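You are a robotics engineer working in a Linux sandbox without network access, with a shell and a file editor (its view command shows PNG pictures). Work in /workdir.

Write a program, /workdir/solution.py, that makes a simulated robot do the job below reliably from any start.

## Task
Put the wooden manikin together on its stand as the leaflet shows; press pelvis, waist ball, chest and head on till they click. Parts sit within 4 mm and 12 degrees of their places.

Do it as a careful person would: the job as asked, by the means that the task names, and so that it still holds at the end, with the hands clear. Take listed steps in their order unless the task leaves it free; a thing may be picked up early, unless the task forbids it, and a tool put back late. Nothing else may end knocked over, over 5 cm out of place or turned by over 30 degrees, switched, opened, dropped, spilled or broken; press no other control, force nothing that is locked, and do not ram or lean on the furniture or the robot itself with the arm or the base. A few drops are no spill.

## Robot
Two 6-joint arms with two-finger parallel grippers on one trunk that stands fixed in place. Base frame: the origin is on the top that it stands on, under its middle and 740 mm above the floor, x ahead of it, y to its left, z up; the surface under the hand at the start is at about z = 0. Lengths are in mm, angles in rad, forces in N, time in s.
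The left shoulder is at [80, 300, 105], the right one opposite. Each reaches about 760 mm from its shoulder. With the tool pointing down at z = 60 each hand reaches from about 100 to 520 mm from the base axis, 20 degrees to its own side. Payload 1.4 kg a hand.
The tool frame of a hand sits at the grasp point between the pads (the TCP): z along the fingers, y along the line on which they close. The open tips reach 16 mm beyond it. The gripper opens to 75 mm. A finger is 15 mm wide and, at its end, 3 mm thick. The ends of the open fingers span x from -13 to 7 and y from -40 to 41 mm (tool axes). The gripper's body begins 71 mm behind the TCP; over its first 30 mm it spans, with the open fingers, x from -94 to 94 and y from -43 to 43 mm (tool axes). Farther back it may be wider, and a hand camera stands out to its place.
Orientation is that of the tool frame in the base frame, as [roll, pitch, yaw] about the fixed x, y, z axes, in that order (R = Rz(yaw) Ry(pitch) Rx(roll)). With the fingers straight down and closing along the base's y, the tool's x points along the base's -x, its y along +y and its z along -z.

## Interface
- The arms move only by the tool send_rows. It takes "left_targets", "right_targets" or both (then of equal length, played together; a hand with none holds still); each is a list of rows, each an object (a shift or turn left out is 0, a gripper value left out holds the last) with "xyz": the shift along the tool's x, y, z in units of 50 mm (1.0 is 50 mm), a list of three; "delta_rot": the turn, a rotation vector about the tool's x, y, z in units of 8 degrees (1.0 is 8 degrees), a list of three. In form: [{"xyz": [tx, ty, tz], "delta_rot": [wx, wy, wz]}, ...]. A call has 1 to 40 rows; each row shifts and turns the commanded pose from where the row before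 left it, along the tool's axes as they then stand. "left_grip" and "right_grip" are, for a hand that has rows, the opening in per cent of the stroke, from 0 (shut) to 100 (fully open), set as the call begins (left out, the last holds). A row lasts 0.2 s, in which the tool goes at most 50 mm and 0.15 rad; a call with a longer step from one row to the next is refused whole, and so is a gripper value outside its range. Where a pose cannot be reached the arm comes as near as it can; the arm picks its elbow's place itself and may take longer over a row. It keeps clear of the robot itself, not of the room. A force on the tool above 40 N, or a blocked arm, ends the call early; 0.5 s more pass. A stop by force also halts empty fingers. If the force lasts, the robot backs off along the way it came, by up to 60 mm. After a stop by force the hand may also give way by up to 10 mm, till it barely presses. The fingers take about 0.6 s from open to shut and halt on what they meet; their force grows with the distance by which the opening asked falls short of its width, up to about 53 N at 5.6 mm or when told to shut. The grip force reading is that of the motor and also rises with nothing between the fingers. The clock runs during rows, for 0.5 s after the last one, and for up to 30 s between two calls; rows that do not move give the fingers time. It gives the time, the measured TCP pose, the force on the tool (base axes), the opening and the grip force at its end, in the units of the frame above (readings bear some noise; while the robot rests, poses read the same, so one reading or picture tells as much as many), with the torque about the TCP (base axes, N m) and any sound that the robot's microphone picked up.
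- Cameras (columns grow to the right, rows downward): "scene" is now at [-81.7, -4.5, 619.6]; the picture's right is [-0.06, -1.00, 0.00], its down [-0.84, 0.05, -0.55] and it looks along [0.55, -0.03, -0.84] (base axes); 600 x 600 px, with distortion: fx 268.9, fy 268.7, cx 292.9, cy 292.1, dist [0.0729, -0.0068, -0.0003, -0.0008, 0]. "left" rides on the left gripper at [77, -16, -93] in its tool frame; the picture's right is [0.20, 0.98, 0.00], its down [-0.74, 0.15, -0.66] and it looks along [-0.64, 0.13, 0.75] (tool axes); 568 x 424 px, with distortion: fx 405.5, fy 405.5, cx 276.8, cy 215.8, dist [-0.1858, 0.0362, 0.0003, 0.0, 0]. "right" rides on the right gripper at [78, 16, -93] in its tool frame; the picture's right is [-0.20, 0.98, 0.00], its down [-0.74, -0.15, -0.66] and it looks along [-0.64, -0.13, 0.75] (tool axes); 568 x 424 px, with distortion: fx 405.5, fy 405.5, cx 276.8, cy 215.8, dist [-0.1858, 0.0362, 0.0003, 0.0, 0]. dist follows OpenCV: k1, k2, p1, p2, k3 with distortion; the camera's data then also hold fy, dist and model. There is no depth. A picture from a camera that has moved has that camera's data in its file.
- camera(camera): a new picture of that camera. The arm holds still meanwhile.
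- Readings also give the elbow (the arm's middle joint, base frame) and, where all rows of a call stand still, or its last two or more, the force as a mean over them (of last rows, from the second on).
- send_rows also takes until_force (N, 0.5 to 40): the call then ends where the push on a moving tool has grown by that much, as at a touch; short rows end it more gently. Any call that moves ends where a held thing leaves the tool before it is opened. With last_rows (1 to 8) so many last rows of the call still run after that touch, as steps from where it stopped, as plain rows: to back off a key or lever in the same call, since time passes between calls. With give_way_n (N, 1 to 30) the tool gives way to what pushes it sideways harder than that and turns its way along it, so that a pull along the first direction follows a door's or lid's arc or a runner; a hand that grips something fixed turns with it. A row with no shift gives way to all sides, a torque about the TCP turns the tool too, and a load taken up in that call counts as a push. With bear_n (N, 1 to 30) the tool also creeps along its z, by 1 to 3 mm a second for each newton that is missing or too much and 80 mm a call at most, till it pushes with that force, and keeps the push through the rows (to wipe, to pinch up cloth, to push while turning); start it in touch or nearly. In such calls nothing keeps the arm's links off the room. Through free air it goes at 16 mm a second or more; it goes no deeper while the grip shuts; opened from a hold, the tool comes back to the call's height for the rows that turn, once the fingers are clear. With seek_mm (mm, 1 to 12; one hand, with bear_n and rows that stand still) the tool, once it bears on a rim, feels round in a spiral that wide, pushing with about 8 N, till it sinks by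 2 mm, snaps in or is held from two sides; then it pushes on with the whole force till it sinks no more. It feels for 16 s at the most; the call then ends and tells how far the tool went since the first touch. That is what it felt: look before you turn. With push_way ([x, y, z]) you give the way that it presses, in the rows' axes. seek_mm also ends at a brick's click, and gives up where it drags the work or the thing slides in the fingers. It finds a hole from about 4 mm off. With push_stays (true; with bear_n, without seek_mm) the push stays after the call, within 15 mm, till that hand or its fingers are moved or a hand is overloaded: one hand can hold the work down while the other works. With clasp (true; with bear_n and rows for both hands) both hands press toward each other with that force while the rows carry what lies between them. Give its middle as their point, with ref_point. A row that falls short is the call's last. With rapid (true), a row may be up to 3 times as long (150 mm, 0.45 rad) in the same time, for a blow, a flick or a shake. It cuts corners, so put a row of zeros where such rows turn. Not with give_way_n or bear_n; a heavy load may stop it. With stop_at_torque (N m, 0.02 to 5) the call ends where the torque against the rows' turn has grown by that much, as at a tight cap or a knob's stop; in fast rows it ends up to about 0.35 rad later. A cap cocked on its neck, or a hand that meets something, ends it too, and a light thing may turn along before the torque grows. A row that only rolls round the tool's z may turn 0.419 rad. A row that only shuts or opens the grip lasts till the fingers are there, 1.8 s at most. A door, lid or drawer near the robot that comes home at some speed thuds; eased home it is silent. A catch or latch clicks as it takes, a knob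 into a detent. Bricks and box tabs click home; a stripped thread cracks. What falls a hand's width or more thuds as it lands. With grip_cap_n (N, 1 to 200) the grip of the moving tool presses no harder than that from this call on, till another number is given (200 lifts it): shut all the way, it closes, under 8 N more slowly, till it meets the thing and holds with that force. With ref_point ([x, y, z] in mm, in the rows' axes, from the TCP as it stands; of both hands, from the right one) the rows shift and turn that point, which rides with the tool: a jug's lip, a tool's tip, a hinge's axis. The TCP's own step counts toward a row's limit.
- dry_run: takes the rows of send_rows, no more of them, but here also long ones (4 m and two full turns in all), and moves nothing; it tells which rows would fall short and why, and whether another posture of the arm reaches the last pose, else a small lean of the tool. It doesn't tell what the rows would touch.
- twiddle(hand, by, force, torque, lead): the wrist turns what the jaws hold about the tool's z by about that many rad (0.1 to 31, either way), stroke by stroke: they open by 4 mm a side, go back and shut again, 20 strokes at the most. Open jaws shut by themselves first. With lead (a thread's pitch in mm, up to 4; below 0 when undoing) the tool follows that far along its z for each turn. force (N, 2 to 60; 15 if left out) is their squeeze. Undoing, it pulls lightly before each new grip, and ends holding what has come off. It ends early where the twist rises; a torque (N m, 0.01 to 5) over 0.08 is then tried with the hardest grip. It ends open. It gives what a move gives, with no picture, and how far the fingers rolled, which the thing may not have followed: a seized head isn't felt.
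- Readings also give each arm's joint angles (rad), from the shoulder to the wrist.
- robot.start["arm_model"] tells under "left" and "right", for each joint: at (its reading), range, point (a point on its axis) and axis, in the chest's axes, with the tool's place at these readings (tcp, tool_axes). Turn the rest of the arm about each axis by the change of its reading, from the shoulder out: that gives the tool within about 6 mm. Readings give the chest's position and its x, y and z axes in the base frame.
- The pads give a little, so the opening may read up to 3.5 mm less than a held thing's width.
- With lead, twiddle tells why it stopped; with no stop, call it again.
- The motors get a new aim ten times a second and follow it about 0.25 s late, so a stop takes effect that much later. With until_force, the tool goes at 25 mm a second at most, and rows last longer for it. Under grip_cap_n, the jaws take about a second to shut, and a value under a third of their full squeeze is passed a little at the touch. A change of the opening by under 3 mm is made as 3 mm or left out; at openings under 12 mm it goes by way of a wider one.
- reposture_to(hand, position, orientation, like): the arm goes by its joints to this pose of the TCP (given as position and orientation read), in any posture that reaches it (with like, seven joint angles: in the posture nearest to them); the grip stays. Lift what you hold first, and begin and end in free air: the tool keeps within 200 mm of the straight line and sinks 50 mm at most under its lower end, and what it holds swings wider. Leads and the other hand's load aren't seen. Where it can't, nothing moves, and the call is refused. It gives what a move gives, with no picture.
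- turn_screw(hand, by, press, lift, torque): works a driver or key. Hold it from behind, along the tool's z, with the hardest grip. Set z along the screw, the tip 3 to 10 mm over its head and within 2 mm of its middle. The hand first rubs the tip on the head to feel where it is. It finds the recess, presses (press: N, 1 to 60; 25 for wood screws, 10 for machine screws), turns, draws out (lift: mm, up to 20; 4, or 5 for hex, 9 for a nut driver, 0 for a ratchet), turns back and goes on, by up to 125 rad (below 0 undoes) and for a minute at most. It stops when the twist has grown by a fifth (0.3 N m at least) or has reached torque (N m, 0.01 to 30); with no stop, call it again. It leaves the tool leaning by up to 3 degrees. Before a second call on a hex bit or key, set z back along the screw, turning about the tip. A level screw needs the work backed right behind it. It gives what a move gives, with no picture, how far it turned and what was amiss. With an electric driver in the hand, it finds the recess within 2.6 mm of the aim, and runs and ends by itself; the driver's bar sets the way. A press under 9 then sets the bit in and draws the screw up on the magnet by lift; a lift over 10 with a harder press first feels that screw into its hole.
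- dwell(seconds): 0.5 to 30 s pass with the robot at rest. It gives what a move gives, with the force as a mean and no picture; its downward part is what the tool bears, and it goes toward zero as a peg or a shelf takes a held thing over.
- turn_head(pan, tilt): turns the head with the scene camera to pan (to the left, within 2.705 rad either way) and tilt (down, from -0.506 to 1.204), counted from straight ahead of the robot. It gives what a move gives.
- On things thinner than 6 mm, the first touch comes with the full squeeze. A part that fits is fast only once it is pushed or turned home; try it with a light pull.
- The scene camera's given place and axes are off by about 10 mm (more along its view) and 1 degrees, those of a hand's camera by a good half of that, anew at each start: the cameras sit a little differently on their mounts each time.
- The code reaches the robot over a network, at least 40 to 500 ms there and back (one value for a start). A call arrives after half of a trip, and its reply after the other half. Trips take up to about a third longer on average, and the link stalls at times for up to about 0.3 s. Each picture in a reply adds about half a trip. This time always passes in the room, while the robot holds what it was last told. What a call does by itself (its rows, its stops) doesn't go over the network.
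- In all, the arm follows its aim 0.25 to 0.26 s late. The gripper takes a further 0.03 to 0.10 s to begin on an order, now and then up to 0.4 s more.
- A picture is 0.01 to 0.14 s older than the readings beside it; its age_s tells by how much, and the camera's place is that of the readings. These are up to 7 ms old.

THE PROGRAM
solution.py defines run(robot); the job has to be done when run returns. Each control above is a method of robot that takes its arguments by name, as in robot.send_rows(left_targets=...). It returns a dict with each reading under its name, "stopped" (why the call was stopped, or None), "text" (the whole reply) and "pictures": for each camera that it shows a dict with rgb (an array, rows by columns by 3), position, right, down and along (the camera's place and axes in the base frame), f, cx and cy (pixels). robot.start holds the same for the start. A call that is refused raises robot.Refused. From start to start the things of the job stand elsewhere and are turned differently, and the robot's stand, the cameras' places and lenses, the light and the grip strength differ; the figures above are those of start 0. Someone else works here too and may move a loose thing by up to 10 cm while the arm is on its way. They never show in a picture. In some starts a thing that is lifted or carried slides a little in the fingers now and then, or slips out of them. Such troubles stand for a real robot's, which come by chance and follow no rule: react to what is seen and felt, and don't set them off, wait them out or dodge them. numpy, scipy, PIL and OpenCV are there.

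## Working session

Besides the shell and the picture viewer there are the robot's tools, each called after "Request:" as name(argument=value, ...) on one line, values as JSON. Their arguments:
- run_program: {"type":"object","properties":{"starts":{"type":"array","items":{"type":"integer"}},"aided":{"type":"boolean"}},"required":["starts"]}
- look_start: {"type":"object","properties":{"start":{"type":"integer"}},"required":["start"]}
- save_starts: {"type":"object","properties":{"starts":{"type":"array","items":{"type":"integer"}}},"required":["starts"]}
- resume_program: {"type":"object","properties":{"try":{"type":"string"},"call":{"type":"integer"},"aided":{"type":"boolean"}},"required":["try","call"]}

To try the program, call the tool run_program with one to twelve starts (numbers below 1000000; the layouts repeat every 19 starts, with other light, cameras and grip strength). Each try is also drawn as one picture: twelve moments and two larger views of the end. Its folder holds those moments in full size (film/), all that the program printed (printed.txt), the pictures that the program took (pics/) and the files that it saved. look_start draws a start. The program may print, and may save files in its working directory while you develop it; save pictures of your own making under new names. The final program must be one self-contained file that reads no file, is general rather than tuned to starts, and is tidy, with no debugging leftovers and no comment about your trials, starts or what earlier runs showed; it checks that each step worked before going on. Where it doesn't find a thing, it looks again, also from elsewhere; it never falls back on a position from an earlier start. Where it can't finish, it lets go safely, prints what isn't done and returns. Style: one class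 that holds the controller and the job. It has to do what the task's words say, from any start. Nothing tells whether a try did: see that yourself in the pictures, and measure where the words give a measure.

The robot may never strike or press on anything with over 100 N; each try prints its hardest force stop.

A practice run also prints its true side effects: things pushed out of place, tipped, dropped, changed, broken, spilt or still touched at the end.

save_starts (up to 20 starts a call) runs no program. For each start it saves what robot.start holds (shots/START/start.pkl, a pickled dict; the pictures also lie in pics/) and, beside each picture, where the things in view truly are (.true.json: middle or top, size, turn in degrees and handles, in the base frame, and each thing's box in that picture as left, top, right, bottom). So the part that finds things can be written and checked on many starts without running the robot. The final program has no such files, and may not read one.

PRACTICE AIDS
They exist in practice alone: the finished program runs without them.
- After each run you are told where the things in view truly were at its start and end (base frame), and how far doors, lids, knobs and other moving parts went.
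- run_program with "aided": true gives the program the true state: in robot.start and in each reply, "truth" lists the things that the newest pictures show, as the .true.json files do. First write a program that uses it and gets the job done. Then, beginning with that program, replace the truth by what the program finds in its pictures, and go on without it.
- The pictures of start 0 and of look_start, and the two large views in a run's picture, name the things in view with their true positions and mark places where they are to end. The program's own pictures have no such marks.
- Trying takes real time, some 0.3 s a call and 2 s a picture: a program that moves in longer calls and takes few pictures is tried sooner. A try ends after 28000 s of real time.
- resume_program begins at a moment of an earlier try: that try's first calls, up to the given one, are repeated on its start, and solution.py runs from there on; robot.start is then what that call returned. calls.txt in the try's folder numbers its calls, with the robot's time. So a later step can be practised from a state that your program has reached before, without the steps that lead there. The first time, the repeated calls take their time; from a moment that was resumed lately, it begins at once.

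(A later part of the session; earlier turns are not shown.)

```bash
cd /workdir/dev && cat src/70_planning.py src/80_handling.py
```

```text
    # ------------------------------------------------------------ planning

    def seat_pose(self, seat):
        return self.figure.pose @ seat_on_stand(seat)

    def pose_costs(self, hand, tools, gaps, balls=None):
        """What it costs to take or leave something at each of some tool poses; infinite where that cannot be done.

        Without balls only the table and the arm's reach are minded. A hand that already holds a part
        makes do with less room.
        """
        slack = 4.0 * (self.arms[hand].held is not None)
        costs = np.full(len(tools), np.inf)
        keep = np.nonzero(tools[:, 2, 2] < 0.35 + slack / 20)[0]
        keep = keep[joint_room(solve_joints(hand, tools[keep])) > 0]
        keep = keep[self.headroom(hand, tools[keep], gaps[keep]) > 1.8 - 1.5 * slack]
        if not len(keep):
            return costs
        stages = [tools[keep] @ shift(UP * -STANDOFF * share) for share in (0, 0.4, 1)] + [shift(UP * LIFT) @ tools[keep]]
        joints = np.array([self.joints_for(hand, stage) for stage in stages]).reshape(4, -1, 6)
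        ease, room = joint_room(joints).min(0), np.full(len(keep), AMPLE_ROOM)
        for stage in joints if balls is not None else ():
            alive = (ease > 0.06 - slack / 100) & (room > 1.5 - slack)
            if alive.any():
                room[alive] = np.minimum(room[alive], self.clearance(hand, stage[alive], gaps[keep][alive], balls))
        costs[keep] = np.where((ease > 0.06 - slack / 100) & (room > 1.5 - slack), 1.5 * (1 - ease / 0.35).clip(0) ** 2
                               + 3 * (1 - room / 9).clip(0) ** 2, np.inf)
        return costs

    def grasp_costs(self, hand, kind, pose, placing, wanted=True, balls=None, grasps=None):
        """The cost of each grasp with a part at a pose, for each of the part's spins."""
        grasps = grasps or kind.grasps
        costs = np.full((len(grasps.poses), len(kind.spins)), np.inf)
        i, j = np.nonzero(np.broadcast_to(wanted, costs.shape[::-1]).T)
        tools = (pose @ kind.spins)[j] @ grasps.poses[i]
        gaps = np.clip(grasps.widths[i] + (PLACE_SPARE if placing else PICK_SPARE), LEAST_GAP, OPEN_GAP)
        costs[i, j] = self.pose_costs(hand, tools, gaps, balls)
        if placing:
            pixels = project(self.mount(hand), (inverse(tools) @ pose)[:, :3, 3])[0]
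            steepness = unit((pose - tools @ self.mount(hand))[:, :3, 3])[:, 2]
            costs[i, j] += 5 * steepness ** 2 + (np.abs(pixels - CENTRE) > 0.7 * CENTRE).any(1)
        else:
            costs[i, j] += 0.6 * (1 + tools[:, 2, 2])
        return costs

    def plan_move(self, thing, goals, placing, extras=0.0):
        """The cheapest way to take a thing to one of some poses in one grasp, or None. Goals may cost extra."""
        kind, balls = thing.kind, self.obstacles(thing)
        extras, offers, best = np.broadcast_to(extras, len(goals)), [], Record(cost=np.inf)
        taking = {hand: self.grasp_costs(hand, kind, thing.pose, False) for hand in HANDS}
        checked = {hand: np.zeros(len(kind.grasps.poses), bool) for hand in HANDS}
        for hand, (goal, extra) in product(HANDS, zip(goals, extras)):
            fixed = taking[hand].min(1) - kind.grasps.worth + extra
            rough = fixed + self.grasp_costs(hand, kind, goal, placing, np.isfinite(fixed)).min(1)
            order = rough.argsort()[:np.isfinite(rough).sum()]
            size = 300 // len(kind.spins)
            offers += [(rough[order[k]], hand, goal, extra, order[k:k + size]) for k in range(0, len(order), size)]
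        for least, hand, goal, extra, numbers in sorted(offers, key=lambda offer: offer[0]):
            if least > best.cost - 0.3:
                break
            wanted = np.isin(np.arange(len(checked[hand])), numbers) & np.isfinite(taking[hand]).any(1)
            leaving = self.grasp_costs(hand, kind, goal, placing, wanted, balls).min(1)
            new = np.isfinite(leaving) & ~checked[hand]
            taking[hand][new] = self.grasp_costs(hand, kind, thing.pose, False, new, balls)[new]
            checked[hand] |= new
            total = taking[hand].min(1) + leaving - kind.grasps.worth + extra
            k = total.argmin()
            if total[k] < best.cost:
                best = Record(cost=total[k], hand=hand, thing=thing, placing=placing, width=kind.grasps.widths[k],
                              goal=goal,  #D
                              grasp=kind.spins[taking[hand][k].argmin()] @ kind.grasps.poses[k])
        return best if np.isfinite(best.cost) else None

    def free_spots(self, thing):
        """Places on the table with room round them, before the stand and to either side of it."""
        places = np.mgrid[130:430:10, -270:230:10].reshape(2, -1).T
        balls = self.obstacles(thing)
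        balls = balls[balls[:, 2] < 120]
        distance, nearest = cKDTree(balls[:, :2]).query(places)
        on_edge = self.floor(places, 45) != self.floor(places, -45)
        room = np.minimum(distance - balls[nearest, 3], 85) - 100 * on_edge
        spots = np.array([places[(room - 0.2 * np.linalg.norm(places - wish, axis=1)).argmax()]
                          for wish in ((190, 0), (300, 140), (300, -170))])
        return np.c_[spots, self.floor(spots)]

    def stopovers(self, thing, goals):
        """Poses in which a part could be put down to be taken anew, and what it costs to go on from each to a goal."""
        kind, balls = thing.kind, self.obstacles(thing)
        leaving = {hand: np.min([self.grasp_costs(hand, kind, goal, True, balls=balls).min(1) for goal in goals], 0)
                   - kind.grasps.worth for hand in HANDS}
        poses, costs = [], []
        for spot, rest in product(self.free_spots(thing), kind.rests):
            stands = rest[2, 2] > 0.99
            for heading in np.radians(np.arange(0, (360, 180, 1)[(1, 2, 0).index(kind.symmetry)] if stands else 360, 20)):
                pose = resting(kind, about(2, heading) @ rest, spot)
                onward = min((leaving[hand] + self.grasp_costs(hand, kind, pose, False, np.isfinite(leaving[hand]),
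                                                               balls if stands else None).min(1)).min() for hand in HANDS)
                poses.append(pose)
                costs.append(min(onward, 9 + 2 * self.chance.random()) + 3 * (not stands) + 2 * (1 - rest[2, 2]))
        return poses, np.array(costs)

    def plan_placing(self, hand, goals, placing, extras=0.0):
        """Which of some poses suits the held part as it lies in the fingers: its number and spun form, or None."""
        arm = self.arms[hand]
        kind, balls = arm.held.kind, self.obstacles()
        grasps = Record(poses=inverse(arm.grasp)[None], widths=np.array([self.gap(hand) + 1.5]))
        costs = np.array([self.grasp_costs(hand, kind, goal, placing, balls=balls, grasps=grasps)[0] for goal in goals])
        costs += np.reshape(extras, (-1, 1))
        number, spin = np.unravel_index(costs.argmin(), costs.shape)
        log('placing costs',costs.min(1)[:4],costs.min())  #D
        return (number, goals[number] @ kind.spins[spin]) if np.isfinite(costs.min()) else None

    def camera_posts(self, hand, point, dips, distances, count):
        """Random joint readings at which a hand's camera looks at a point, with the camera's places."""
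        heading, roll, nod, shake, dip, distance = self.chance.uniform(
            *zip((0, 2 * np.pi), (0, 2 * np.pi), (-0.33, 0.05), (-0.25, 0.25), dips, distances), (count, 6)).T
        rotations = about(2, heading) @ about(1, np.pi / 2 + dip) @ about(2, roll)
        eyes = point - rotations[..., 2] * distance[:, None]
        tools = make_pose(rotations @ about(0, nod) @ about(1, shake), eyes) @ inverse(self.mount(hand))
        keep = np.nonzero(joint_room(solve_joints(hand, tools)) > 0.14)[0]
        keep = keep[self.headroom(hand, tools[keep], OPEN_GAP, self.load(hand)) > 20]
        return self.joints_for(hand, tools[keep]), eyes[keep]

    def best_posts(self, hand, point, joints, eyes, costs, balls, screens):
        """Of some posts for a camera, the cheap ones that have room and a clear sight of a point: their numbers and costs."""
        keep = costs.argsort()[:1500]
        keep = keep[self.clearance(hand, joints[keep], OPEN_GAP, balls, self.load(hand)) >= AMPLE_ROOM][:50] if len(keep) else keep
        screens = screens + [(piece, thing.pose, 2.0, thing) for thing in self.things for piece in thing.kind.pieces
                             if thing.pose is not None and not self.holder(thing)
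                             and np.linalg.norm((carry(thing.pose, piece.middle) - point)[:2]) > 27]
        marks = point + np.array(list(product((-10, 10), (-14, 14), (-8, 2, 14))))
        for k in keep:
            own_hand = hand_screens(hand, self.links(hand, joints[k])[-1], OPEN_GAP)
            costs[k] += 5 * np.any([hidden_by(piece, carry(inverse(pose), eyes[k]), carry(inverse(pose), marks), margin)
                                    for piece, pose, margin, _ in screens + own_hand], 0).mean()
        return keep[costs[keep].argsort()]

    def plan_watching(self, hand, point, working, dip):
        """Joint readings, best first, from which a hand's camera sees a point across the other camera's view.

        The other arm is to go through some joint readings.
        """
        joints, eyes = self.camera_posts(hand, point, (-0.25, 1.0), (170, 300), 40000)
        other, ways = OTHER[hand], unit(point - eyes)
        other_tool = self.links(other, working[0])[-1]
        other_way = unit(point - (other_tool @ self.mount(other))[:3, 3])
        costs = (3 * (ways @ other_way) ** 2 + 3 * (ways[:, 2] + dip) ** 2 + np.linalg.norm(point - eyes, axis=1) / 120
                 + joint_span(joints, self.joints(hand)) / 1500)
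        balls = np.concatenate([self.obstacles(), *(self.arm_cover(other, stage) for stage in working)])
        keep = self.best_posts(hand, point, joints, eyes, costs, balls, hand_screens(other, other_tool, self.gap(other), PALM))
        log('watch',len(keep),costs[keep][:2],ways[keep[:1]],other_way)  #D
        return joints[keep]

    def plan_viewing(self, point, views):
        """A hand and joint readings for one more view of a point from above, unlike the views that there are."""
        offers = []
        for hand in HANDS:
            joints, eyes = self.camera_posts(hand, point, (0.6, 1.45), (270, 380), 6000)
            costs = (joint_span(joints, self.joints(hand)) / 1200 + (self.arms[hand].held is not None)
                     + (1 - self.headroom(hand, self.links(hand, joints)[-1], OPEN_GAP) / CRUISING_HEIGHT).clip(0) * 5)
            for view in views:
                costs += 3 * np.exp(-(angle_between(eyes - point, view.pose[:3, 3] - point) / 0.5) ** 2)
            offers += [(costs[k], hand, joints[k]) for k in self.best_posts(hand, point, joints, eyes, costs, self.obstacles(), [])[:1]]
        if not offers:
            raise Setback("no camera gets a view")
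        return min(offers, key=lambda offer: offer[0])[1:]

    # ------------------------------------------------------------ picking up and putting down

    def pick(self, plan):
        """Looks at a thing from close by, takes it up and sees how it lies in the fingers."""
        hand, thing, arm = plan.hand, plan.thing, self.arms[plan.hand]
        before = thing.pose
        self.grip(hand, plan.width + PICK_SPARE)
        self.travel(hand, self.joints_for(hand, before @ plan.grasp @ shift(UP * -STANDOFF)), rest=3)
        self.recheck([self.shoot(hand)], thing)
        if thing.pose is None or np.linalg.norm(deviation(thing.pose, before)[:3]) > 5:
            return
        tool = nearest_spin(thing.kind, thing.pose, before) @ plan.grasp
        self.glide(hand, tool @ shift(UP * -STANDOFF / 2))
        self.settle(hand, tool, 1.6, step=6)
        self.grip(hand, 0, grip_cap_n=GRIP_FORCE)
        if not -4.5 < self.gap(hand) - plan.width < 3:
            self.grip(hand, plan.width + PICK_SPARE)
            self.glide(hand, tool @ shift(UP * -STANDOFF))
            self.lose(thing)
            raise Setback(f"the fingers missed the {thing.kind.name}")
        arm.held, arm.width, arm.placing = thing, self.gap(hand), plan.placing
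        arm.grasp = inverse(self.tool(hand)) @ tool @ inverse(plan.grasp)
        arm.grasp[1, 3] = inverse(plan.grasp)[1, 3]
        self.glide(hand, shift(UP * LIFT) @ tool, step=6, rest=2)
        self.follow_load(hand, [self.shoot(hand)])

    def follow_load(self, hand, views, others=(), thorough=True):
        """Finds how the held part lies in the fingers, in which it may have turned or slid."""
        arm, tool = self.arms[hand], self.tool(hand)
        pads = tool @ make_pose(about(0, np.pi / 2), UP * 5)
        part = expect(arm.held, (2, 1, 0.04, 0.12), tool @ arm.grasp, pads)
        turned = pads @ make_pose(about(2, [0, 0.17, -0.17, 0.35, -0.35])) @ inverse(pads) @ part.pose
        guesses = [*turned, *shift(np.outer([-5, -10], UP)) @ part.pose]
        self.refit(views, [part, *others], guesses if thorough else guesses[:1])
        log('  in hand',deviation(part.pose,tool@arm.grasp)*[1,1,1,57,57,57],part.support,part.seen,*[(t.support.round(2),t.seen,(deviation(t.pose,t.prior)*[1,1,1,57,57,57]).round(1)) for t in others]); self.snap('held',views,[part,*others],carry(part.pose,UP*8),None if part.kind is not ARM else 45)  #D
        if part.support > STILL_THERE:
            arm.grasp = inverse(tool) @ part.pose

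    def let_go(self, hand):
        """Takes the push off, opens the fingers and draws the hand back."""
        arm, tool = self.arms[hand], self.tool(hand)
        part, arm.trim = arm.held, UP * arm.trim[2].clip(0, 4)
        self.glide(hand, tool, step=6)
        part.pose, arm.held = self.tool(hand) @ arm.grasp, None
        self.grip(hand, max(self.gap(hand) + 1.5 + PLACE_SPARE, LEAST_GAP))
        self.glide(hand, shift(UP * 4) @ tool @ shift(UP * -STANDOFF), step=7, rest=2)

    def put_down(self, hand, pose):
        """Sets the held part down on the table and looks how it has come to rest."""
        arm = self.arms[hand]
        part = arm.held
        self.travel(hand, self.joints_for(hand, shift(UP * LIFT) @ pose @ inverse(arm.grasp)), rest=2)
        self.follow_load(hand, [self.shoot(hand)])
        self.settle(hand, shift(UP * 5) @ pose @ inverse(arm.grasp), 2.0, step=6)
        self.ease(hand, -UP * ((self.tool(hand) @ arm.grasp - pose)[2, 3] + 4))
        self.let_go(hand)
        part.pose, part.stopovers = make_pose(pose[:3, :3], (*part.pose[:2, 3], pose[2, 3])), part.stopovers + 1
        self.recheck([self.shoot(hand)], part)

    # ------------------------------------------------------------ fitting a part

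    def both_views(self, hand):
        """A view from the working hand and one from the watching hand."""
        expect(self.figure, (1.5, 0.8, 0.004, 0.015), upright(self.figure.pose, BOARD_TOP))
        return [self.shoot(hand), self.shoot(OTHER[hand], LOOSE_VIEW)]

    def line_up(self, hand, seat):
        """Brings the held part to just over its peg, going by both cameras."""
        arm = self.arms[hand]
        for attempt in range(5):
            self.follow_load(hand, self.both_views(hand), [self.figure], thorough=attempt < 2)
            if self.figure.support < STILL_THERE / 2:
                self.lose(self.figure)
                raise Setback("the stand is not where it was")
            pose = self.tool(hand) @ arm.grasp
            goal = shift(UP * (seat.lead + HOVER)) @ nearest_spin(seat.kind, self.seat_pose(seat), pose)
            miss = deviation(goal, pose)
            log('  miss',miss*[1,1,1,57,57,57])  #D
            if attempt and np.linalg.norm(miss * (1, 1, 0.3, 35, 35, 30)) < 1.5 + 0.2 * attempt:
                return
            self.settle(hand, goal @ inverse(arm.grasp), 1.0, step=4)

    def offset(self, hand, seat):
        """Where the held part is from its seat."""
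        return (self.tool(hand) @ self.arms[hand].grasp - self.seat_pose(seat))[:3, 3]

    def feel_down(self, hand, seat):
        """Lowers the held part in steps that keep it over its seat, stirring where it sticks. Gives whether it went on."""
        offset, stalls = self.offset(hand, seat), 0
        for _ in range(14):
            entered = offset[2] < seat.lead - 3
            if offset[2] < (2.5 if seat.kind.clicks else 1.0) or stalls > 3:
                break
            depth = max(offset[2] + 0.5, 3) if entered else 1.5 if stalls else 3.0
            self.ease(hand, np.r_[np.clip(-0.7 * offset[:2], -1.5, 1.5), -depth], 1.2 + 0.6 * stalls)
            before, offset = offset, self.offset(hand, seat)
            stalls = stalls + 1 if before[2] - offset[2] < 0.8 and offset[2] < seat.lead + 1 else 0
            log('  down',offset,stalls)  #D
        return offset[2] < seat.lead / 2

    def insert(self, hand, seat):
        """Lets the held part down over its peg, lifting it and lining it up anew as long as it stays on the tip."""
        for _ in range(6):
            self.line_up(hand, seat)
            above = self.arms[hand].aim
            if self.feel_down(hand, seat):
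                self.follow_load(hand, self.both_views(hand), [self.figure])
                log('  seated',self.offset(hand, seat))  #D
                if self.offset(hand, seat)[2] < seat.lead / 2:
                    return
            self.ease(hand, deviation(shift(UP * 6) @ above, self.arms[hand].aim)[:3])
        raise Setback(f"the {seat.name} does not go on")

    def press(self, hand, seat):
        """Pushes the held part straight down, harder and harder, till it clicks.

        The joints are springs, so each is commanded past its place by what its share of the push takes.
        """
        arm, start = self.arms[hand], self.offset(hand, seat)
        resting_joints, trim = solve_joints(hand, arm.aim), arm.trim
        ways, points = joint_axes(hand, self.links(hand, self.joints(hand)))
        give = np.cross(ways, self.seat_pose(seat)[:3, 3] - points) / JOINT_STIFFNESS[:, None]
        self.grip(hand, 0, grip_cap_n=200)
        for force in PRESS_FORCES:
            slip = self.offset(hand, seat) - start
            if self.clicked or np.linalg.norm(slip) > 9:
                break
            self.follow(hand, [resting_joints - give @ np.r_[0.5 * slip[:2], force]], step=6, rest=2)
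            log('  press',force,self.offset(hand, seat),self.reading[hand+'_mean force'],self.clicked)  #D
        self.follow(hand, [resting_joints], step=12, rest=1)
        arm.trim = trim

    def fit_part(self, hand, seat, goal):
        """Puts the held part on its seat while the other hand's camera watches."""
        arm, watcher = self.arms[hand], OTHER[hand]
        part, tool = arm.held, goal @ inverse(arm.grasp)
        stages = self.joints_for(hand, np.array([shift(UP * (seat.lead + 13)) @ tool, tool, tool @ shift(UP * -STANDOFF)]))
        self.grip(watcher, OPEN_GAP)
        posts = self.plan_watching(watcher, goal[:3, 3] + UP * seat.lead, stages, 0.3 if part.kind is ARM else 0.05)
        self.travel(hand, stages[0], rest=1)
        for joints in posts[:20:4]:
            path = self.find_path(watcher, self.joints(watcher), joints)
            if path:
                self.follow(watcher, path, rest=3)
                break
        self.clicked = False
        self.insert(hand, seat)
        if part.kind.clicks:
            self.press(hand, seat)
        self.let_go(hand)
        self.confirm(hand, seat, part)

    def confirm(self, hand, seat, part):
        """Looks whether a part that was let go sits on its seat. If so, it belongs to the figure from now on."""
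        pose = nearest_spin(part.kind, self.seat_pose(seat), part.pose)
        views = self.both_views(hand)
        expect(part, (0.5, 1.0, 0.015, 0.1), pose)
        self.refit(views, [part, self.figure], shift(np.outer([0, 4, 8], UP)) @ pose)
        part.pose = nearest_spin(part.kind, part.pose, self.seat_pose(seat))
        miss = deviation(part.pose, self.seat_pose(seat))
        log('LEFT',seat.name,miss*[1,1,1,57,57,57],part.support,part.seen,self.clicked); self.snap('left',views,[part,self.figure],carry(part.pose,UP*8),45)  #D
        if part.support < STILL_THERE and not self.clicked:
            self.lose(part)
        elif self.clicked if part.kind.clicks else np.linalg.norm(miss[:3]) < 2.5 and np.linalg.norm(miss[3:]) < 0.15:
            seat.pose = inverse(self.figure.pose) @ part.pose
            self.things.remove(part)
            self.figure.kind = joined(self.figure.kind, part.kind, seat.pose)
```

```bash
cd /workdir/dev && cat src/90_job.py devhooks.py exp/i2.py exp/main.py build.py pics.py
```

```text
    # ------------------------------------------------------------ the job

    def look_round(self):
        """Raises both arms, calibrates them and finds the kit."""
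        self.things = []
        for hand in HANDS:
            if self.tool(hand)[2, 3] < UNSEEN_HEIGHT:
                self.follow(hand, [self.joints(hand) - (0, 0.35, 0, 0, 0, 0)])
            self.travel(hand, PARK)
        views = self.survey()
        self.keep_survey(views)  #D
        self.find_kit(views, self.calibrate(views))
        self.things += [make_thing(kind) for kind in LOOSE_KINDS]
        self.clues = self.find_loose(views, KIT_LOW, KIT_HIGH)
        self.furnish()

    def take_next(self, kind, goals):
        """Picks up a part of a kind, to fit it or, where no one grasp serves, to put it down more handily."""
        loose = [thing for thing in self.things if thing.kind is kind and thing.pose is not None]
        plans = [self.plan_move(thing, goals, True) for thing in loose]
        for thing in loose if min((plan.cost for plan in plans if plan), default=np.inf) > DETOUR_COST + 2 else ():
            poses, costs = self.stopovers(thing, goals)
            plans.append(self.plan_move(thing, poses, False, costs + DETOUR_COST + 3 * thing.stopovers))
        if not any(plans):
            raise Setback(f"no hand gets at the {kind.name}")
        plan = min(filter(None, plans), key=lambda plan: plan.cost)
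        log('PLAN',kind.name,plan.hand,plan.cost,plan.thing.pose[:3,3],plan.goal[:3,3],plan.grasp[:3,3],plan.grasp[:3,2])  #D
        self.pick(plan)

    def deliver(self, hand, seats):
        """Fits the held part to one of some seats, or puts it down if the grasp does not allow that."""
        arm, goals = self.arms[hand], [self.seat_pose(seat) for seat in seats]
        found = arm.placing and self.plan_placing(hand, goals, True)
        if found:
            return self.fit_part(hand, seats[found[0]], found[1])
        poses, costs = self.stopovers(arm.held, goals)
        found = self.plan_placing(hand, poses, False, costs)
        if not found:
            raise Setback(f"there is no place to put the {arm.held.kind.name} down")
        self.put_down(hand, found[1])

    def advance(self, seats):
        """Makes the next move towards filling some seats of one kind."""
        holding = [hand for hand in HANDS if self.arms[hand].held]
        needed = [thing for thing in self.missing() if thing is self.figure or thing.kind is seats[0].kind]
        if needed and not self.clues:
            self.clues = [np.array([x, y, 0.0]) for x, y in product((200, 420), (250, -50, -350))]
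        if self.missing() and self.clues:
            self.search()
            if not self.missing():
                self.clues = []
                self.furnish()
        elif holding:
            self.deliver(holding[0], seats)
        else:
            self.take_next(seats[0].kind, [self.seat_pose(seat) for seat in seats])

    def take_stock(self):
        """After a setback, finds out whether the hands still hold their parts."""
        for hand, arm in self.arms.items():
            if arm.held:
                self.reading = self.robot.dwell(seconds=1.5)
                if self.gap(hand) < max(arm.width - 5, 1.5):
                    arm.held.pose = self.tool(hand) @ arm.grasp
                    self.lose(arm.held)
                    arm.held = None

    def build(self):
        for _ in range(MOST_MOVES):
            empty = [seat for seat in self.seats if seat.pose is None]
            if not empty:
                break
            self.checkpoint()  #D
            try:
                if self.figure is None:
                    self.look_round()
                else:
                    self.advance([seat for seat in empty if seat.kind is empty[0].kind])
            except (Setback, self.robot.Refused) as setback:
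                print("Setback:", setback)
                log('SETBACK',setback); self.count_setback()  #D
                self.take_stock()
        for hand in HANDS:
            with suppress(Setback):
                self.travel(hand, PARK)
        empty = [seat.name for seat in self.seats if seat.pose is None]
        print("Not put on: " + ", ".join(empty) if empty else "The manikin is put together.")


def run(robot):
    ManikinBuilder(robot).build()
import pickle as _pk, time as _time, os as _os, sys as _sys, glob as _glob, traceback as _tb
np.set_printoptions(precision=2,suppress=True,linewidth=220)
_LOG={'f':None,'t0':_time.time(),'calls':0,'quiet':False,'n':0,'live':False}
KIND={k.name:k for k in (FOOT,SHIN,THIGH,PELVIS,WAIST,CHEST,HEAD,ARM,STAND,POST)}
def log(*a):
    if _LOG['quiet']: return
    a=[round(float(x),2) if isinstance(x,(float,np.floating)) else x for x in a]
    if _LOG['f'] is None: print(*a)
    else: print(f"[{_LOG['calls']} {_time.time()-_LOG['t0']:.0f}s]",*a,file=_LOG['f'],flush=True)
def _log_move(self,hand,n,options):
    r=self.reading; d=deviation(self.read_pose(hand),self.arms[hand].aim)
    extra=[l for l in r['text'].split('\n') if l.strip() and not l.startswith(('left_','right_','t:','chest','head pan','left joints','right joints','truth'))]
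    log('  mv',hand[0],n,{k:round(v,1) if isinstance(v,float) else v for k,v in options.items()} or '','at',self.tool(hand)[:3,3].round(1),'lag',d[:3].round(1),'F',r[hand+'_force'],'gap',r[hand+'_finger_gap'],r[hand+'_grip_force'],r['stopped'] or '',extra or '')
ManikinBuilder.log_move=_log_move
def crop(view,point,half,size=240,up=None,im=None):
    uv,z=project(view.pose,np.array([point,np.array(point)+UP*10],float))
    s=half*FOCAL/z[0]/(size/2); d=unit(uv[0]-uv[1])
    A=np.array([[d[1],d[0]],[-d[0],d[1]]])*s
    M=np.c_[A,uv[0]-A@[size/2,size/2]]
    return cv2.warpAffine(view.rgb if im is None else im,M,(size,size),flags=cv2.INTER_CUBIC|cv2.WARP_INVERSE_MAP),M
def overlay(b,view,things,point,half,size=240,match=True):
    im,M=crop(view,point,half,size); Mi=cv2.invertAffineTransform(M); sc=b.screens(view)
    for t in things:
        if t.pose is None: continue
        e=visible_edges(view,t,sc,4)
        if not len(e.points): continue
        uv=project(view.pose,carry(t.pose,e.points))[0]
        for p in uv@Mi[:,:2].T+Mi[:,2]:
            x,y=np.round(p).astype(int)
            if 0<=x<size-1 and 0<=y<size-1: im[y:y+1+(size>300),x:x+1+(size>300)]=(0,255,255)
    return im
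class _P(_pk.Pickler):
    def persistent_id(s,o): return o.name if isinstance(o,Record) and hasattr(o,'grasps') and hasattr(o,'spins') and KIND.get(o.name) is o else None
class _U(_pk.Unpickler):
    def persistent_load(s,n): return KIND[n]
def _bare(v):
    d={a:x for a,x in vars(v).items() if a not in('tones','usable','open','rgb','filled','other_hand')}
    d['png']=cv2.imencode('.png',v.rgb)[1]; d['filled']=np.packbits(v.filled); d['other_hand']=[(None,p,m,o) for _,p,m,o in v.other_hand]; return Record(**d)
def _dress(b,v):
    v.rgb=cv2.imdecode(v.png,1); v.filled=np.unpackbits(v.filled).reshape(HEIGHT,WIDTH)>0
    v.other_hand=[(a[0],)+r[1:] for a,r in zip(hand_screens('left',np.eye(4),0,PALM),v.other_hand)]
    if b.arms[v.hand].mount is not None: b.develop(v)
    return v
def _state(b): return {k:v for k,v in vars(b).items() if k not in('robot','last_edges','reading')}|{'reading':{k:v for k,v in b.reading.items() if k not in('pictures','truth')}}
def _snap(self,tag,views,things,point=None,half=None):
    if not _LOG['live']: return
    point=middle_of(things[0]) if point is None else point
    ims=[overlay(self,v,things,point,half or max(45,things[0].kind.radius*1.2),400) for v in views]
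    cv2.imwrite(f"s_{_LOG['calls']:04d}_{tag}.jpg",np.hstack(ims)[...,::-1],[cv2.IMWRITE_JPEG_QUALITY,90])
    with open(f"v_{_LOG['calls']:04d}_{tag}.pkl",'wb') as f: _P(f).dump((_state(self),[_bare(v) for v in views],things))
ManikinBuilder.snap=_snap
ManikinBuilder.log_view=lambda s,v:None
def _keep_survey(self,views,tag='survey'):
    if _LOG['live']:
        with open(f'v_{tag}.pkl','wb') as f: _P(f).dump((_state(self),[_bare(v) for v in views],[]))
ManikinBuilder.keep_survey=_keep_survey
def _checkpoint(self):
    if _LOG['live']:
        log('CHECKPOINT',_LOG['calls'],self.reading['t'])
        with open(f"ck_{_LOG['calls']:04d}.pkl",'wb') as f: _P(f).dump((_state(self),[],[]))
ManikinBuilder.checkpoint=_checkpoint
def load_snap(path):
    st,V,T=_U(open(path,'rb')).load(); b=ManikinBuilder.__new__(ManikinBuilder); b.__dict__.update(st)
    return b,[_dress(b,v) for v in V],T
class Counting:
    def __init__(s,robot): s._r=robot; s.start=robot.start; s.Refused=robot.Refused; s.truth=robot.start.get('truth')
    def __getattr__(s,n):
        f=getattr(s._r,n)
        def g(*a,**k):
            r=f(*a,**k); _LOG['calls']+=1
            if 'truth' in r and r.get('pictures'): s.truth=r['truth']
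            return r
        return g
def begin(robot):
    _LOG['f']=open('log.txt','w'); _LOG['t0']=_time.time(); _LOG['live']=True; cv2.setNumThreads(1)
    b=ManikinBuilder(Counting(robot))
    if robot.start['t']>1:
        path=open('/workdir/dev/resume.txt').read().strip(); c=load_snap(path)[0]
        _LOG['calls']=int(_os.path.basename(path).split('_')[1][:4])
        log('resumed',path,c.reading['t'],robot.start['t'],[(c.reading[h+'_position'],robot.start[h+'_position']) for h in HANDS])
        del c.reading; fresh=b.arms; b.__dict__.update(c.__dict__); upgrade(b,fresh)
    return b
def upgrade(b,fresh):
    for h in HANDS: b.arms[h].__dict__.update(vars(fresh[h])|vars(b.arms[h]))
    for t in b.things: t.__dict__.update(vars(make_thing(t.kind))|vars(t))
    old=b.seats; b.seats=make_seats()
    for s,o in zip(b.seats,old): s.pose=o.pose
    if b.figure and b.figure.kind is not STAND:
        b.figure.kind=STAND
        for s in b.seats:
            if s.pose is not None: b.figure.kind=joined(b.figure.kind,s.kind,s.pose)
def _count(self):
    _LOG['n']+=1
    if _LOG['n']>_LOG.get('most',6): raise Exception('too many setbacks')
ManikinBuilder.count_setback=_count
def inspect(self,hand,tag,point=(0,0,0),dirs=((0,0,-1),(0.5,0,-1),(0,0.5,-1))):
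    arm=self.arms[hand]; other=OTHER[hand]; part=arm.held; ch=np.random.default_rng(1); self.grip(other,OPEN_GAP)
    for n,d in enumerate(dirs):
        N=60000; R=Rotation.random(N,random_state=2).as_matrix(); P=ch.uniform((240,-80,190),(380,80,330),(N,3))
        poses=make_pose(R,P)@shift(-np.array(point,float)); tools=poses@inverse(arm.grasp); way=-(R@unit(d))
        side=unit(np.cross(way,ch.normal(size=(N,3)))); C=make_pose(np.stack([side,np.cross(way,side),way],-1)@about(0,-0.25),P-way*ch.uniform(150,175,(N,1)))
        t2=C@inverse(self.mount(other)); q1=solve_joints(hand,tools); q2=solve_joints(other,t2)
        k=np.nonzero((joint_room(q1)>0.15)&(joint_room(q2)>0.15))[0]; q1=self.joints_for(hand,tools[k]); q2=self.joints_for(other,t2[k])
        for i in (joint_span(q1,self.joints(hand))+joint_span(q2,self.joints(other))).argsort()[:400]:
            ob=self.obstacles()
            if self.clearance(other,q2[i:i+1],75.,np.r_[ob,self.arm_cover(hand,q1[i])])[0]>=8 and self.clearance(hand,q1[i:i+1],self.gap(hand),ob)[0]>=8 and min(self.headroom(hand,tools[k[i]],20.),self.headroom(other,t2[k[i]],75.))>60: break
        else: log('no pose'); continue
        try:
            self.travel(hand,q1[i]); self.travel(other,q2[i],rest=4)
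        except Setback as e: log(e); continue
        views=[self.shoot(other,LOOSE_VIEW),self.shoot(hand)]
        self.fit(views,[expect(part,(2,2,0.05,0.05),self.tool(hand)@arm.grasp)],[12,12,8,5,3,2,1.5]); log('insp',part.support)
        self.snap(f'{tag}{n}',views,[part],carry(part.pose,point),25)
_adv=ManikinBuilder.deliver
def adv(self,h,seats):
    a=self.arms[h]
    if a.held.kind.name in('arm','chest','head','waist ball') and a.held.kind.name not in self.__dict__.setdefault('inspected',[]):
        self.inspected.append(a.held.kind.name)
        if a.held.kind is ARM: inspect(self,h,'arm',(0,0,-3),((0,0,-1),(1,0,-0.2),(0,-1,-0.3)))
        else: inspect(self,h,a.held.kind.name[:5],dirs=((0,0,-1),))
        self.travel(OTHER[h],PARK); return
    _adv(self,h,seats)
ManikinBuilder.deliver=adv
def run(robot):
    b=begin(robot); _LOG['most']=2
    try: b.build()
    except Exception: log(_tb.format_exc())
def run(robot):
    b=begin(robot)
    try: b.build()
    except Exception: log(_tb.format_exc()); print(_tb.format_exc()[-400:])
"""python3 build.py [exp]  -> /workdir/solution.py (dev build with logging) and dev/sol.py ; python3 build.py final"""
import sys,glob,re
src=''.join(open(f).read() for f in sorted(glob.glob('/workdir/dev/src/*.py')))
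arg=sys.argv[1] if len(sys.argv)>1 else ''
if arg=='final':
    out=''.join(l for l in src.splitlines(True) if not l.rstrip().endswith('#D'))
    open('/workdir/solution.py','w').write(out)
else:
    src+='\n\n'+open('/workdir/dev/devhooks.py').read()
    open('/workdir/dev/sol.py','w').write(src)
    if arg: open('/workdir/solution.py','w').write(src+'\n\n'+(open(f'/workdir/dev/exp/{arg}.py').read()))
"""python3 pics.py run first last [cols] -> tmp/a.png of the snaps"""
import sys,glob,cv2,numpy as np,os
run=glob.glob(f'/workdir/runs/{sys.argv[1]}*')[0]; a,b=int(sys.argv[2]),int(sys.argv[3]); cols=int(sys.argv[4]) if len(sys.argv)>4 else 4
T=[]
for f in sorted(glob.glob(run+'/s_*.jpg')):
    n=os.path.basename(f)
    if a<=int(n[2:6])<=b:
        im=cv2.imread(f)
        for k in range(im.shape[1]//400):
            t=im[:,k*400:k*400+400].copy(); cv2.putText(t,n[2:-4],(3,14),0,.5,(0,0,255),1); T.append(t)
T=T[:cols*3]
T+=[T[0]*0]*(-len(T)%cols)
cv2.imwrite('/workdir/tmp/a.png',np.vstack([np.hstack(T[i:i+cols]) for i in range(0,len(T),cols)]))
```

```bash
cd /workdir/dev && cat src/30_pictures.py src/40_edges.py; python3 pics.py 021 397 426
```

```text
# ---------------------------------------------------------------- pictures

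# Every picture is redrawn as this camera without distortion would have taken it.
FOCAL, WIDTH, HEIGHT = 420.0, 720, 540
CENTRE = np.array([WIDTH, HEIGHT]) / 2


def straighten(picture):
    """The picture without distortion, and which of its pixels are filled."""
    lens = np.array([[picture["f"], 0, picture["cx"]], [0, picture["fy"], picture["cy"]], [0, 0, 1]])
    ideal = np.array([[FOCAL, 0, CENTRE[0]], [0, FOCAL, CENTRE[1]], [0, 0, 1]])
    across, down = cv2.initUndistortRectifyMap(lens, np.asarray(picture["dist"], float), None, ideal,
                                               (WIDTH, HEIGHT), cv2.CV_32FC1)
    rgb = np.ascontiguousarray(picture["rgb"], np.uint8)
    filled = (across > 2) & (down > 2) & (across < rgb.shape[1] - 3) & (down < rgb.shape[0] - 3)
    return cv2.remap(rgb, across, down, cv2.INTER_CUBIC, borderMode=cv2.BORDER_REPLICATE), filled


def project(camera, points):
    """The pixels and depths of points."""
    local = (points - camera[:3, 3]) @ camera[:3, :3]
    return local[..., :2] / np.maximum(local[..., 2:], 1) * FOCAL + CENTRE, local[..., 2]


def pixel_change(camera, points):
    """How the pixels of points change as the points shift."""
    local = ((points - camera[..., :3, 3])[:, None] @ camera[..., :3, :3])[:, 0]
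    depth = np.maximum(local[:, 2], 20)[:, None, None]
    slope = np.concatenate([np.broadcast_to(np.eye(2), (len(local), 2, 2)), -local[:, :2, None] / depth], 2)
    return FOCAL / depth * slope @ np.swapaxes(camera[..., :3, :3], -1, -2)


def look_up(image, pixels):
    """An image's values at some pixels; zero outside it."""
    pixels = np.clip(pixels, -9, 9999).astype(np.float32)
    flat = pixels.reshape(-1, 2)
    rows = np.resize(flat, (len(flat) // 1000 + 1, 1000, 2))
    values = cv2.remap(image, rows, None, cv2.INTER_LINEAR)
    return values.reshape((-1,) + image.shape[2:])[:len(flat)].reshape(pixels.shape[:-1] + image.shape[2:])


def feature_tracks(views):
    """Spots that several views share, as view numbers, spot numbers and pixels."""
    sift, found = cv2.SIFT_create(nfeatures=2000, contrastThreshold=0.012), []
    for view in views:
        keys, looks = sift.detectAndCompute(cv2.cvtColor(view.rgb, cv2.COLOR_RGB2GRAY), view.filled.astype(np.uint8))
        small = [i for i, key in enumerate(keys) if key.size < 12]
        looks = looks[small] if small else np.zeros((0, 128), np.float32)
        found.append((np.array([keys[i].pt for i in small]) - 0.25, np.sqrt(looks / (looks.sum(1, keepdims=True) + 1))))
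    starts = np.cumsum([0] + [len(pixels) for pixels, _ in found])
    pairs = [np.zeros((2, 0), int)]
    for i, j in combinations(range(len(views)), 2):
        if views[i].pose[:3, 2] @ views[j].pose[:3, 2] < 0.6 or min(len(found[i][0]), len(found[j][0])) < 20:
            continue
        likeness = found[i][1] @ found[j][1].T
        best, (second, first) = likeness.argmax(1), np.partition(likeness, -2, axis=1)[:, -2:].T
        mutual = likeness.argmax(0)[best] == np.arange(len(best))
        on_fingers = np.abs(found[i][0] - found[j][0][best]).max(1) < 3
        mine = np.nonzero((1 - first < 0.5 * (1 - second)) & mutual & ~on_fingers)[0]
        if len(mine) < 15:
            continue
        agreed = cv2.findEssentialMat(found[i][0][mine], found[j][0][best[mine]], FOCAL, tuple(CENTRE),
                                      cv2.RANSAC, 0.999, 1.0)[1]
        if agreed is not None and np.count_nonzero(agreed) >= 15:
            mine = mine[agreed.ravel() > 0]
            pairs.append(np.array([starts[i] + mine, starts[j] + best[mine]]))
    pairs = np.concatenate(pairs, axis=1)
    graph = sparse.coo_matrix((np.ones(pairs.shape[1]), tuple(pairs)), shape=(starts[-1],) * 2)
    spot = connected_components(graph, directed=False)[1]
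    seen_in = np.repeat(np.arange(len(views)), np.diff(starts))
    count = np.bincount(spot)
    once_each = np.bincount(np.unique(np.c_[spot, seen_in], axis=0)[:, 0]) == count
    keep = ((count >= 3) & once_each)[spot]
    pixels = np.concatenate([pixels.reshape(-1, 2) for pixels, _ in found])
    return Record(view=seen_in[keep], spot=np.unique(spot[keep], return_inverse=True)[1], pixels=pixels[keep])


def triangulate(cameras, tracks):
    rays = unit((cameras[tracks.view, :3, :3] @ np.c_[(tracks.pixels - CENTRE) / FOCAL,
                                                      np.ones(len(tracks.view))][..., None])[..., 0])
    across = np.eye(3) - rays[:, :, None] * rays[:, None, :]
    count = tracks.spot.max() + 1
    left, right = np.zeros((count, 3, 3)), np.zeros((count, 3, 1))
    np.add.at(left, tracks.spot, across)
    np.add.at(right, tracks.spot, across @ cameras[tracks.view, :3, 3:])
    return np.linalg.solve(left + 1e-6 * np.eye(3), right)[..., 0]


def track_equations(cameras, tracks, tolerance):
    """The normal equations that shared spots give for nudges of the cameras, and the spots' median miss."""
    camera, places = cameras[tracks.view], triangulate(cameras, tracks)
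    for _ in range(3):
        lever = places[tracks.spot] - camera[:, :3, 3]
        local = (lever[:, None] @ camera[:, :3, :3])[:, 0]
        miss = local[:, :2] / np.maximum(local[:, 2:], 20) * FOCAL + CENTRE - tracks.pixels
        weight = (local[:, 2] > 50) / np.sqrt(1 + (miss ** 2).sum(1) / tolerance ** 2) / max(0.4, tolerance / 3)
        by_place = pixel_change(camera, places[tracks.spot]) * weight[:, None, None]
        weighed = (miss * weight[:, None])[..., None]
        firmness, pull = np.zeros((len(places), 3, 3)), np.zeros((len(places), 3, 1))
        np.add.at(firmness, tracks.spot, by_place.transpose(0, 2, 1) @ by_place)
        np.add.at(pull, tracks.spot, by_place.transpose(0, 2, 1) @ weighed)
        looseness = np.linalg.inv(firmness + 1e-6 * np.eye(3))
        places = places - (looseness @ pull)[..., 0]
    rows = np.arange(len(miss) + 1)
    by_camera = sparse.bsr_matrix((np.concatenate([-by_place, by_place @ cross_matrix(lever)], 2), tracks.view, rows),
                                  shape=(2 * len(miss), 6 * len(cameras))).tocsr()
    shared = by_camera.T @ sparse.bsr_matrix((by_place, tracks.spot, rows), shape=(2 * len(miss), 3 * len(places)))
    eased = shared @ sparse.bsr_matrix((looseness, np.arange(len(places)), np.arange(len(places) + 1)))
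    return ((by_camera.T @ by_camera - eased @ shared.T).toarray(), by_camera.T @ weighed.ravel() - eased @ pull.ravel(),
            np.median(np.linalg.norm(miss, axis=1)))


# ---------------------------------------------------------------- outlines

EDGE_SPACING = 4.0
TONE_MIX = np.array([[0.3, 0.5, 0.2], [1.3, -1.3, 0], [0.55, 0.55, -1.1]], np.float32)


def outline(camera, piece, spacing=EDGE_SPACING):
    """Points on a solid's outline and its outward normals in the picture. The camera is in the solid's frame."""
    pixels, depth = project(camera, piece.points)
    if depth.min() < 15 or (pixels.max(0) < 0).any() or (pixels.min(0) > (WIDTH, HEIGHT)).any():
        return np.zeros((0, 3)), np.zeros((0, 2))
    ring = cv2.convexHull(pixels.astype(np.float32), returnPoints=False)[:, 0]
    following = np.roll(ring, -1)
    sides = pixels[following] - pixels[ring]
    lengths = np.linalg.norm(sides, axis=1)
    ends = np.cumsum(lengths)
    places = np.arange(spacing / 2, ends[-1], spacing)
    k = np.searchsorted(ends, places)
    share = ((ends[k] - places) / lengths[k])[:, None]
    points = piece.points[ring[k]] * share + piece.points[following[k]] * (1 - share)
    return points, sides[k, ::-1] * (1, -1) / lengths[k, None]


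def hidden_by(piece, eye, points, margin):
    """Which points a solid, grown by a margin, hides from the eye. All is in the solid's frame."""
    ways = points - eye
    along = np.clip(ways @ (piece.middle - eye) / (ways ** 2).sum(1), 0, 1)
    hidden = np.linalg.norm(eye + along[:, None] * ways - piece.middle, axis=1) < piece.radius + margin
    if hidden.any():
        rates = ways[hidden] @ piece.planes[:, :3].T + 1e-12
        crossing = (margin - piece.planes @ np.r_[eye, 1]) / rates
        hidden[hidden] = np.where(rates < 0, crossing, 0).max(1) < np.where(rates > 0, crossing, 1).min(1).clip(max=1)
    return hidden


def hand_screens(hand, tool, gap, palm=PALM[:1]):
    """A hand as rows of (solid, pose, margin, owner), for what it hides."""
    fingers = [(piece, tool @ np.diag([1, side, 1, 1]) @ shift((0, gap / 2, 0)), 1.2, None)
               for side in (1, -1) for piece in FINGER]
    return fingers + [(piece, tool @ np.diag([1, -SIDE[hand], 1, 1]), 3.0, None) for piece in palm]


def visible_edges(view, thing, screens, spacing=EDGE_SPACING):
    """The points of a thing's outline that the view shows, in the thing's frame."""
    camera = inverse(thing.pose) @ view.pose
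    pieces = thing.kind.pieces
    outlines = [outline(camera, piece, spacing) for piece in pieces]
    points, normals = (np.concatenate(parts) for parts in zip(*outlines))
    piece_of = np.repeat(np.arange(len(pieces)), [len(part) for part, _ in outlines])
    world = carry(thing.pose, points)
    seen = look_up(view.usable, project(view.pose, world)[0]) > 0.99 if len(points) else np.zeros(0, bool)
    if seen.any():
        for k, piece in enumerate(pieces):
            others = seen & (piece_of != k)
            seen[others] = ~hidden_by(piece, camera[:3, 3], points[others], 0.0)
        eye, middle = view.pose[:3, 3], carry(thing.pose, thing.kind.middle)
        along = np.clip((screens.middles - eye) @ (middle - eye) / np.sum((middle - eye) ** 2), 0, 1)
        aside = np.linalg.norm(eye + along[:, None] * (middle - eye) - screens.middles, axis=1)
        for k in np.nonzero(aside < screens.radii + thing.kind.radius)[0]:
            piece, back, margin, owner = screens.rows[k]
            if owner is not thing:
                seen[seen] = ~hidden_by(piece, carry(back, eye), carry(back, world[seen]), margin)
    points, normals, piece_of = points[seen], normals[seen], piece_of[seen]
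    inner = np.zeros(len(points), bool)
    for k, piece in enumerate(pieces):
        if piece.stuff == "wood":
            inner[piece_of != k] |= hidden_by(piece, camera[:3, 3], 2 * points[piece_of != k] - camera[:3, 3], 0.3)
    wooden = thing.kind.wooden[piece_of]
    keep = ~(inner & wooden)
    return Record(points=points[keep], normals=normals[keep], piece=piece_of[keep], wooden=wooden[keep])


def gather_screens(rows):
    return Record(rows=[(piece, inverse(pose), margin, owner) for piece, pose, margin, owner in rows],
                  middles=np.array([carry(pose, piece.middle) for piece, pose, _, _ in rows]),
                  radii=np.array([piece.radius + margin for piece, _, margin, _ in rows]))


def match_edges(view, pixels, normals, wooden, reach):
    """How far along each normal the picture's edge lies, and how sure that is, from 0 to 1."""
    steps = np.arange(-np.ceil(2 * reach) - 4, np.ceil(2 * reach) + 5)
    lines = pixels[:, None] + steps[:, None] * normals[:, None]
    aside = normals[:, None, ::-1] * (1.3, -1.3)
    tones = sum(look_up(view.tones, lines + k * aside) for k in (-1, 0, 1)) / 3
    slope = np.linalg.norm(tones[:, 2:, :3] - tones[:, :-2, :3], axis=2)
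    strength = slope / (tones[:, 1:-1, 0] + 25)
    inside, outside = tones[:, :-6, 3], tones[:, 6:, 3]
    fitting = np.where(wooden[:, None], (0.1 + inside) * (1.1 - 0.7 * outside * (outside > inside - 0.2)), 1.0)
    peak = (slope[:, 2:-2] >= slope[:, 1:-3]) & (slope[:, 2:-2] >= slope[:, 3:-1])
    sureness = peak * fitting * strength[:, 2:-2] ** 2 / (strength[:, 2:-2] ** 2 + 0.13 ** 2)
    best = (sureness * np.exp(-0.5 * (steps[3:-3] / (reach + 0.5)) ** 2)).argmax(1)
    rows = np.arange(len(best))
    before, at, after = (slope[rows, best + k] for k in (1, 2, 3))
    between = 0.5 * (before - after) / np.minimum(before - 2 * at + after, -1e-6)
    return steps[3:-3][best] + np.clip(between, -0.5, 0.5), sureness[rows, best].clip(max=1)


def measure_edges(view, thing, edge, reach):
    """Matches an outline's points. Gives how their misses change with nudges of the thing and of the view."""
    world = carry(thing.pose, edge.points)
    edge.miss, edge.sure = match_edges(view, project(view.pose, world)[0], edge.normals, edge.wooden, reach)
    way = (edge.normals[:, None] @ pixel_change(view.pose, world))[:, 0]
    return np.c_[way, np.cross(world - thing.pose[:3, 3], way), -way, -np.cross(world - view.pose[:3, 3], way)]


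# ---------------------------------------------------------------- colours and volumes

VOXEL = 3.0
# Planes that bound the wood's colour in (log red/green, log green/blue, log brightness).
WOOD_BOUNDS = np.array([[-3, 63, 6, -10.2], [-70, 94, 4.6, -6.1], [40, 18, 1.4, -2.4], [-55, 26, -0.8, 9.6]], np.float32)


def white_of(views):
    """The tint of the palest things that a camera has seen."""
    colours = np.concatenate([view.rgb[::6, ::6][view.filled[::6, ::6]] for view in views]).astype(np.float32) + 1
    colours = colours[colours.max(1) < 245]
    colours = colours[colours.min(1) >= np.percentile(colours.min(1), 88)]
    return np.median(colours / colours.mean(1, keepdims=True), 0)


def soft_step(value):
    return 0.5 + 0.5 * np.tanh(value / 2)


def woodiness(rgb):
    """From 0 to 1, how much each pixel looks like the manikin's wood."""
    red, green, blue = np.moveaxis(np.log(cv2.GaussianBlur(rgb, (0, 0), 1.0) + 4), -1, 0)
    colour = np.dstack([red - green, green - blue, green - 4.7])
    return soft_step(colour @ WOOD_BOUNDS[:, :3].T + WOOD_BOUNDS[:, 3]).prod(2)


def darkness(view):
    """From 0 to 1, how much each pixel looks like the stand's dark grey."""
    light, red, yellow = np.moveaxis(cv2.GaussianBlur(view.tones[..., :3], (0, 0), 2), -1, 0)
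    return soft_step((0.1 - np.hypot(red, yellow.clip(min=0)) / (light + 10)) / 0.02) * soft_step((130 - light) / 10)


def make_grid(xs, ys, zs):
    return np.stack(np.meshgrid(xs, ys, zs, indexing="ij"), -1).astype(np.float32)


def covered_by(camera, placed, grow):
    """The pixels that some (solid, pose) cover, and those within some pixels of them."""
    covered = np.zeros((HEIGHT, WIDTH), np.uint8)
    for piece, pose in placed:
        pixels, depth = project(camera, carry(pose, piece.points))
        if depth.min() > 5:
            cv2.fillConvexPoly(covered, cv2.convexHull(pixels.round().astype(np.int32)), 1)
    return cv2.dilate(covered, np.ones((2 * grow + 1,) * 2))


def mean_in_views(views, maps, masks, grid):
    """For each point, the mean of some maps over the views that show it; zero if fewer than two do."""
    points = grid.reshape(-1, 3)
    sums, alive = np.zeros((len(points), 2), np.float32), np.arange(len(points))
    for view, values, mask in zip(views, maps, masks):
        if len(alive):
            pixels, depth = project(view.prior.astype(np.float32), points[alive])
            sums[alive] += look_up(cv2.merge([values * mask, mask]), pixels) * (depth > 30)[:, None]
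            alive = alive[sums[alive, 1] - 4 * sums[alive, 0] < 2.5]
    return (sums[:, 0] / (sums[:, 1] + 0.3) * (sums[:, 1] > 1.5)).reshape(grid.shape[:-1])


def wood_volume(views, masks, grid):
    return mean_in_views(views, [view.tones[..., 3] for view in views], masks, grid) ** 2


def find_disc(views, near):
    """The place of the stand's dark disc near a point."""
    xs, ys = (np.arange(-160, 160, 4.0) + place for place in near[:2])
    grid = make_grid(xs, ys, [BOARD_TOP + STAND.height])
    dark = mean_in_views(views, map(darkness, views), [view.open for view in views], grid)[..., 0]
    radius = np.hypot(*np.mgrid[-18:19, -18:19]) * 4
    i, j = np.unravel_index(ndimage.correlate(dark, (radius < 58) - 1.0 * ((radius > 62) & (radius < 72))).argmax(), dark.shape)
    return np.array([xs[i], ys[j], BOARD_TOP])


def nearest_views(views, point, count):
    """The nearest views that show a point."""
    shown = [(project(view.pose, point), view) for view in views]
    shown = [(depth, view) for (pixel, depth), view in shown if depth > 30 and look_up(view.open, pixel) > 0.5]
    return [view for _, view in sorted(shown, key=lambda row: row[0])[:count]]
```

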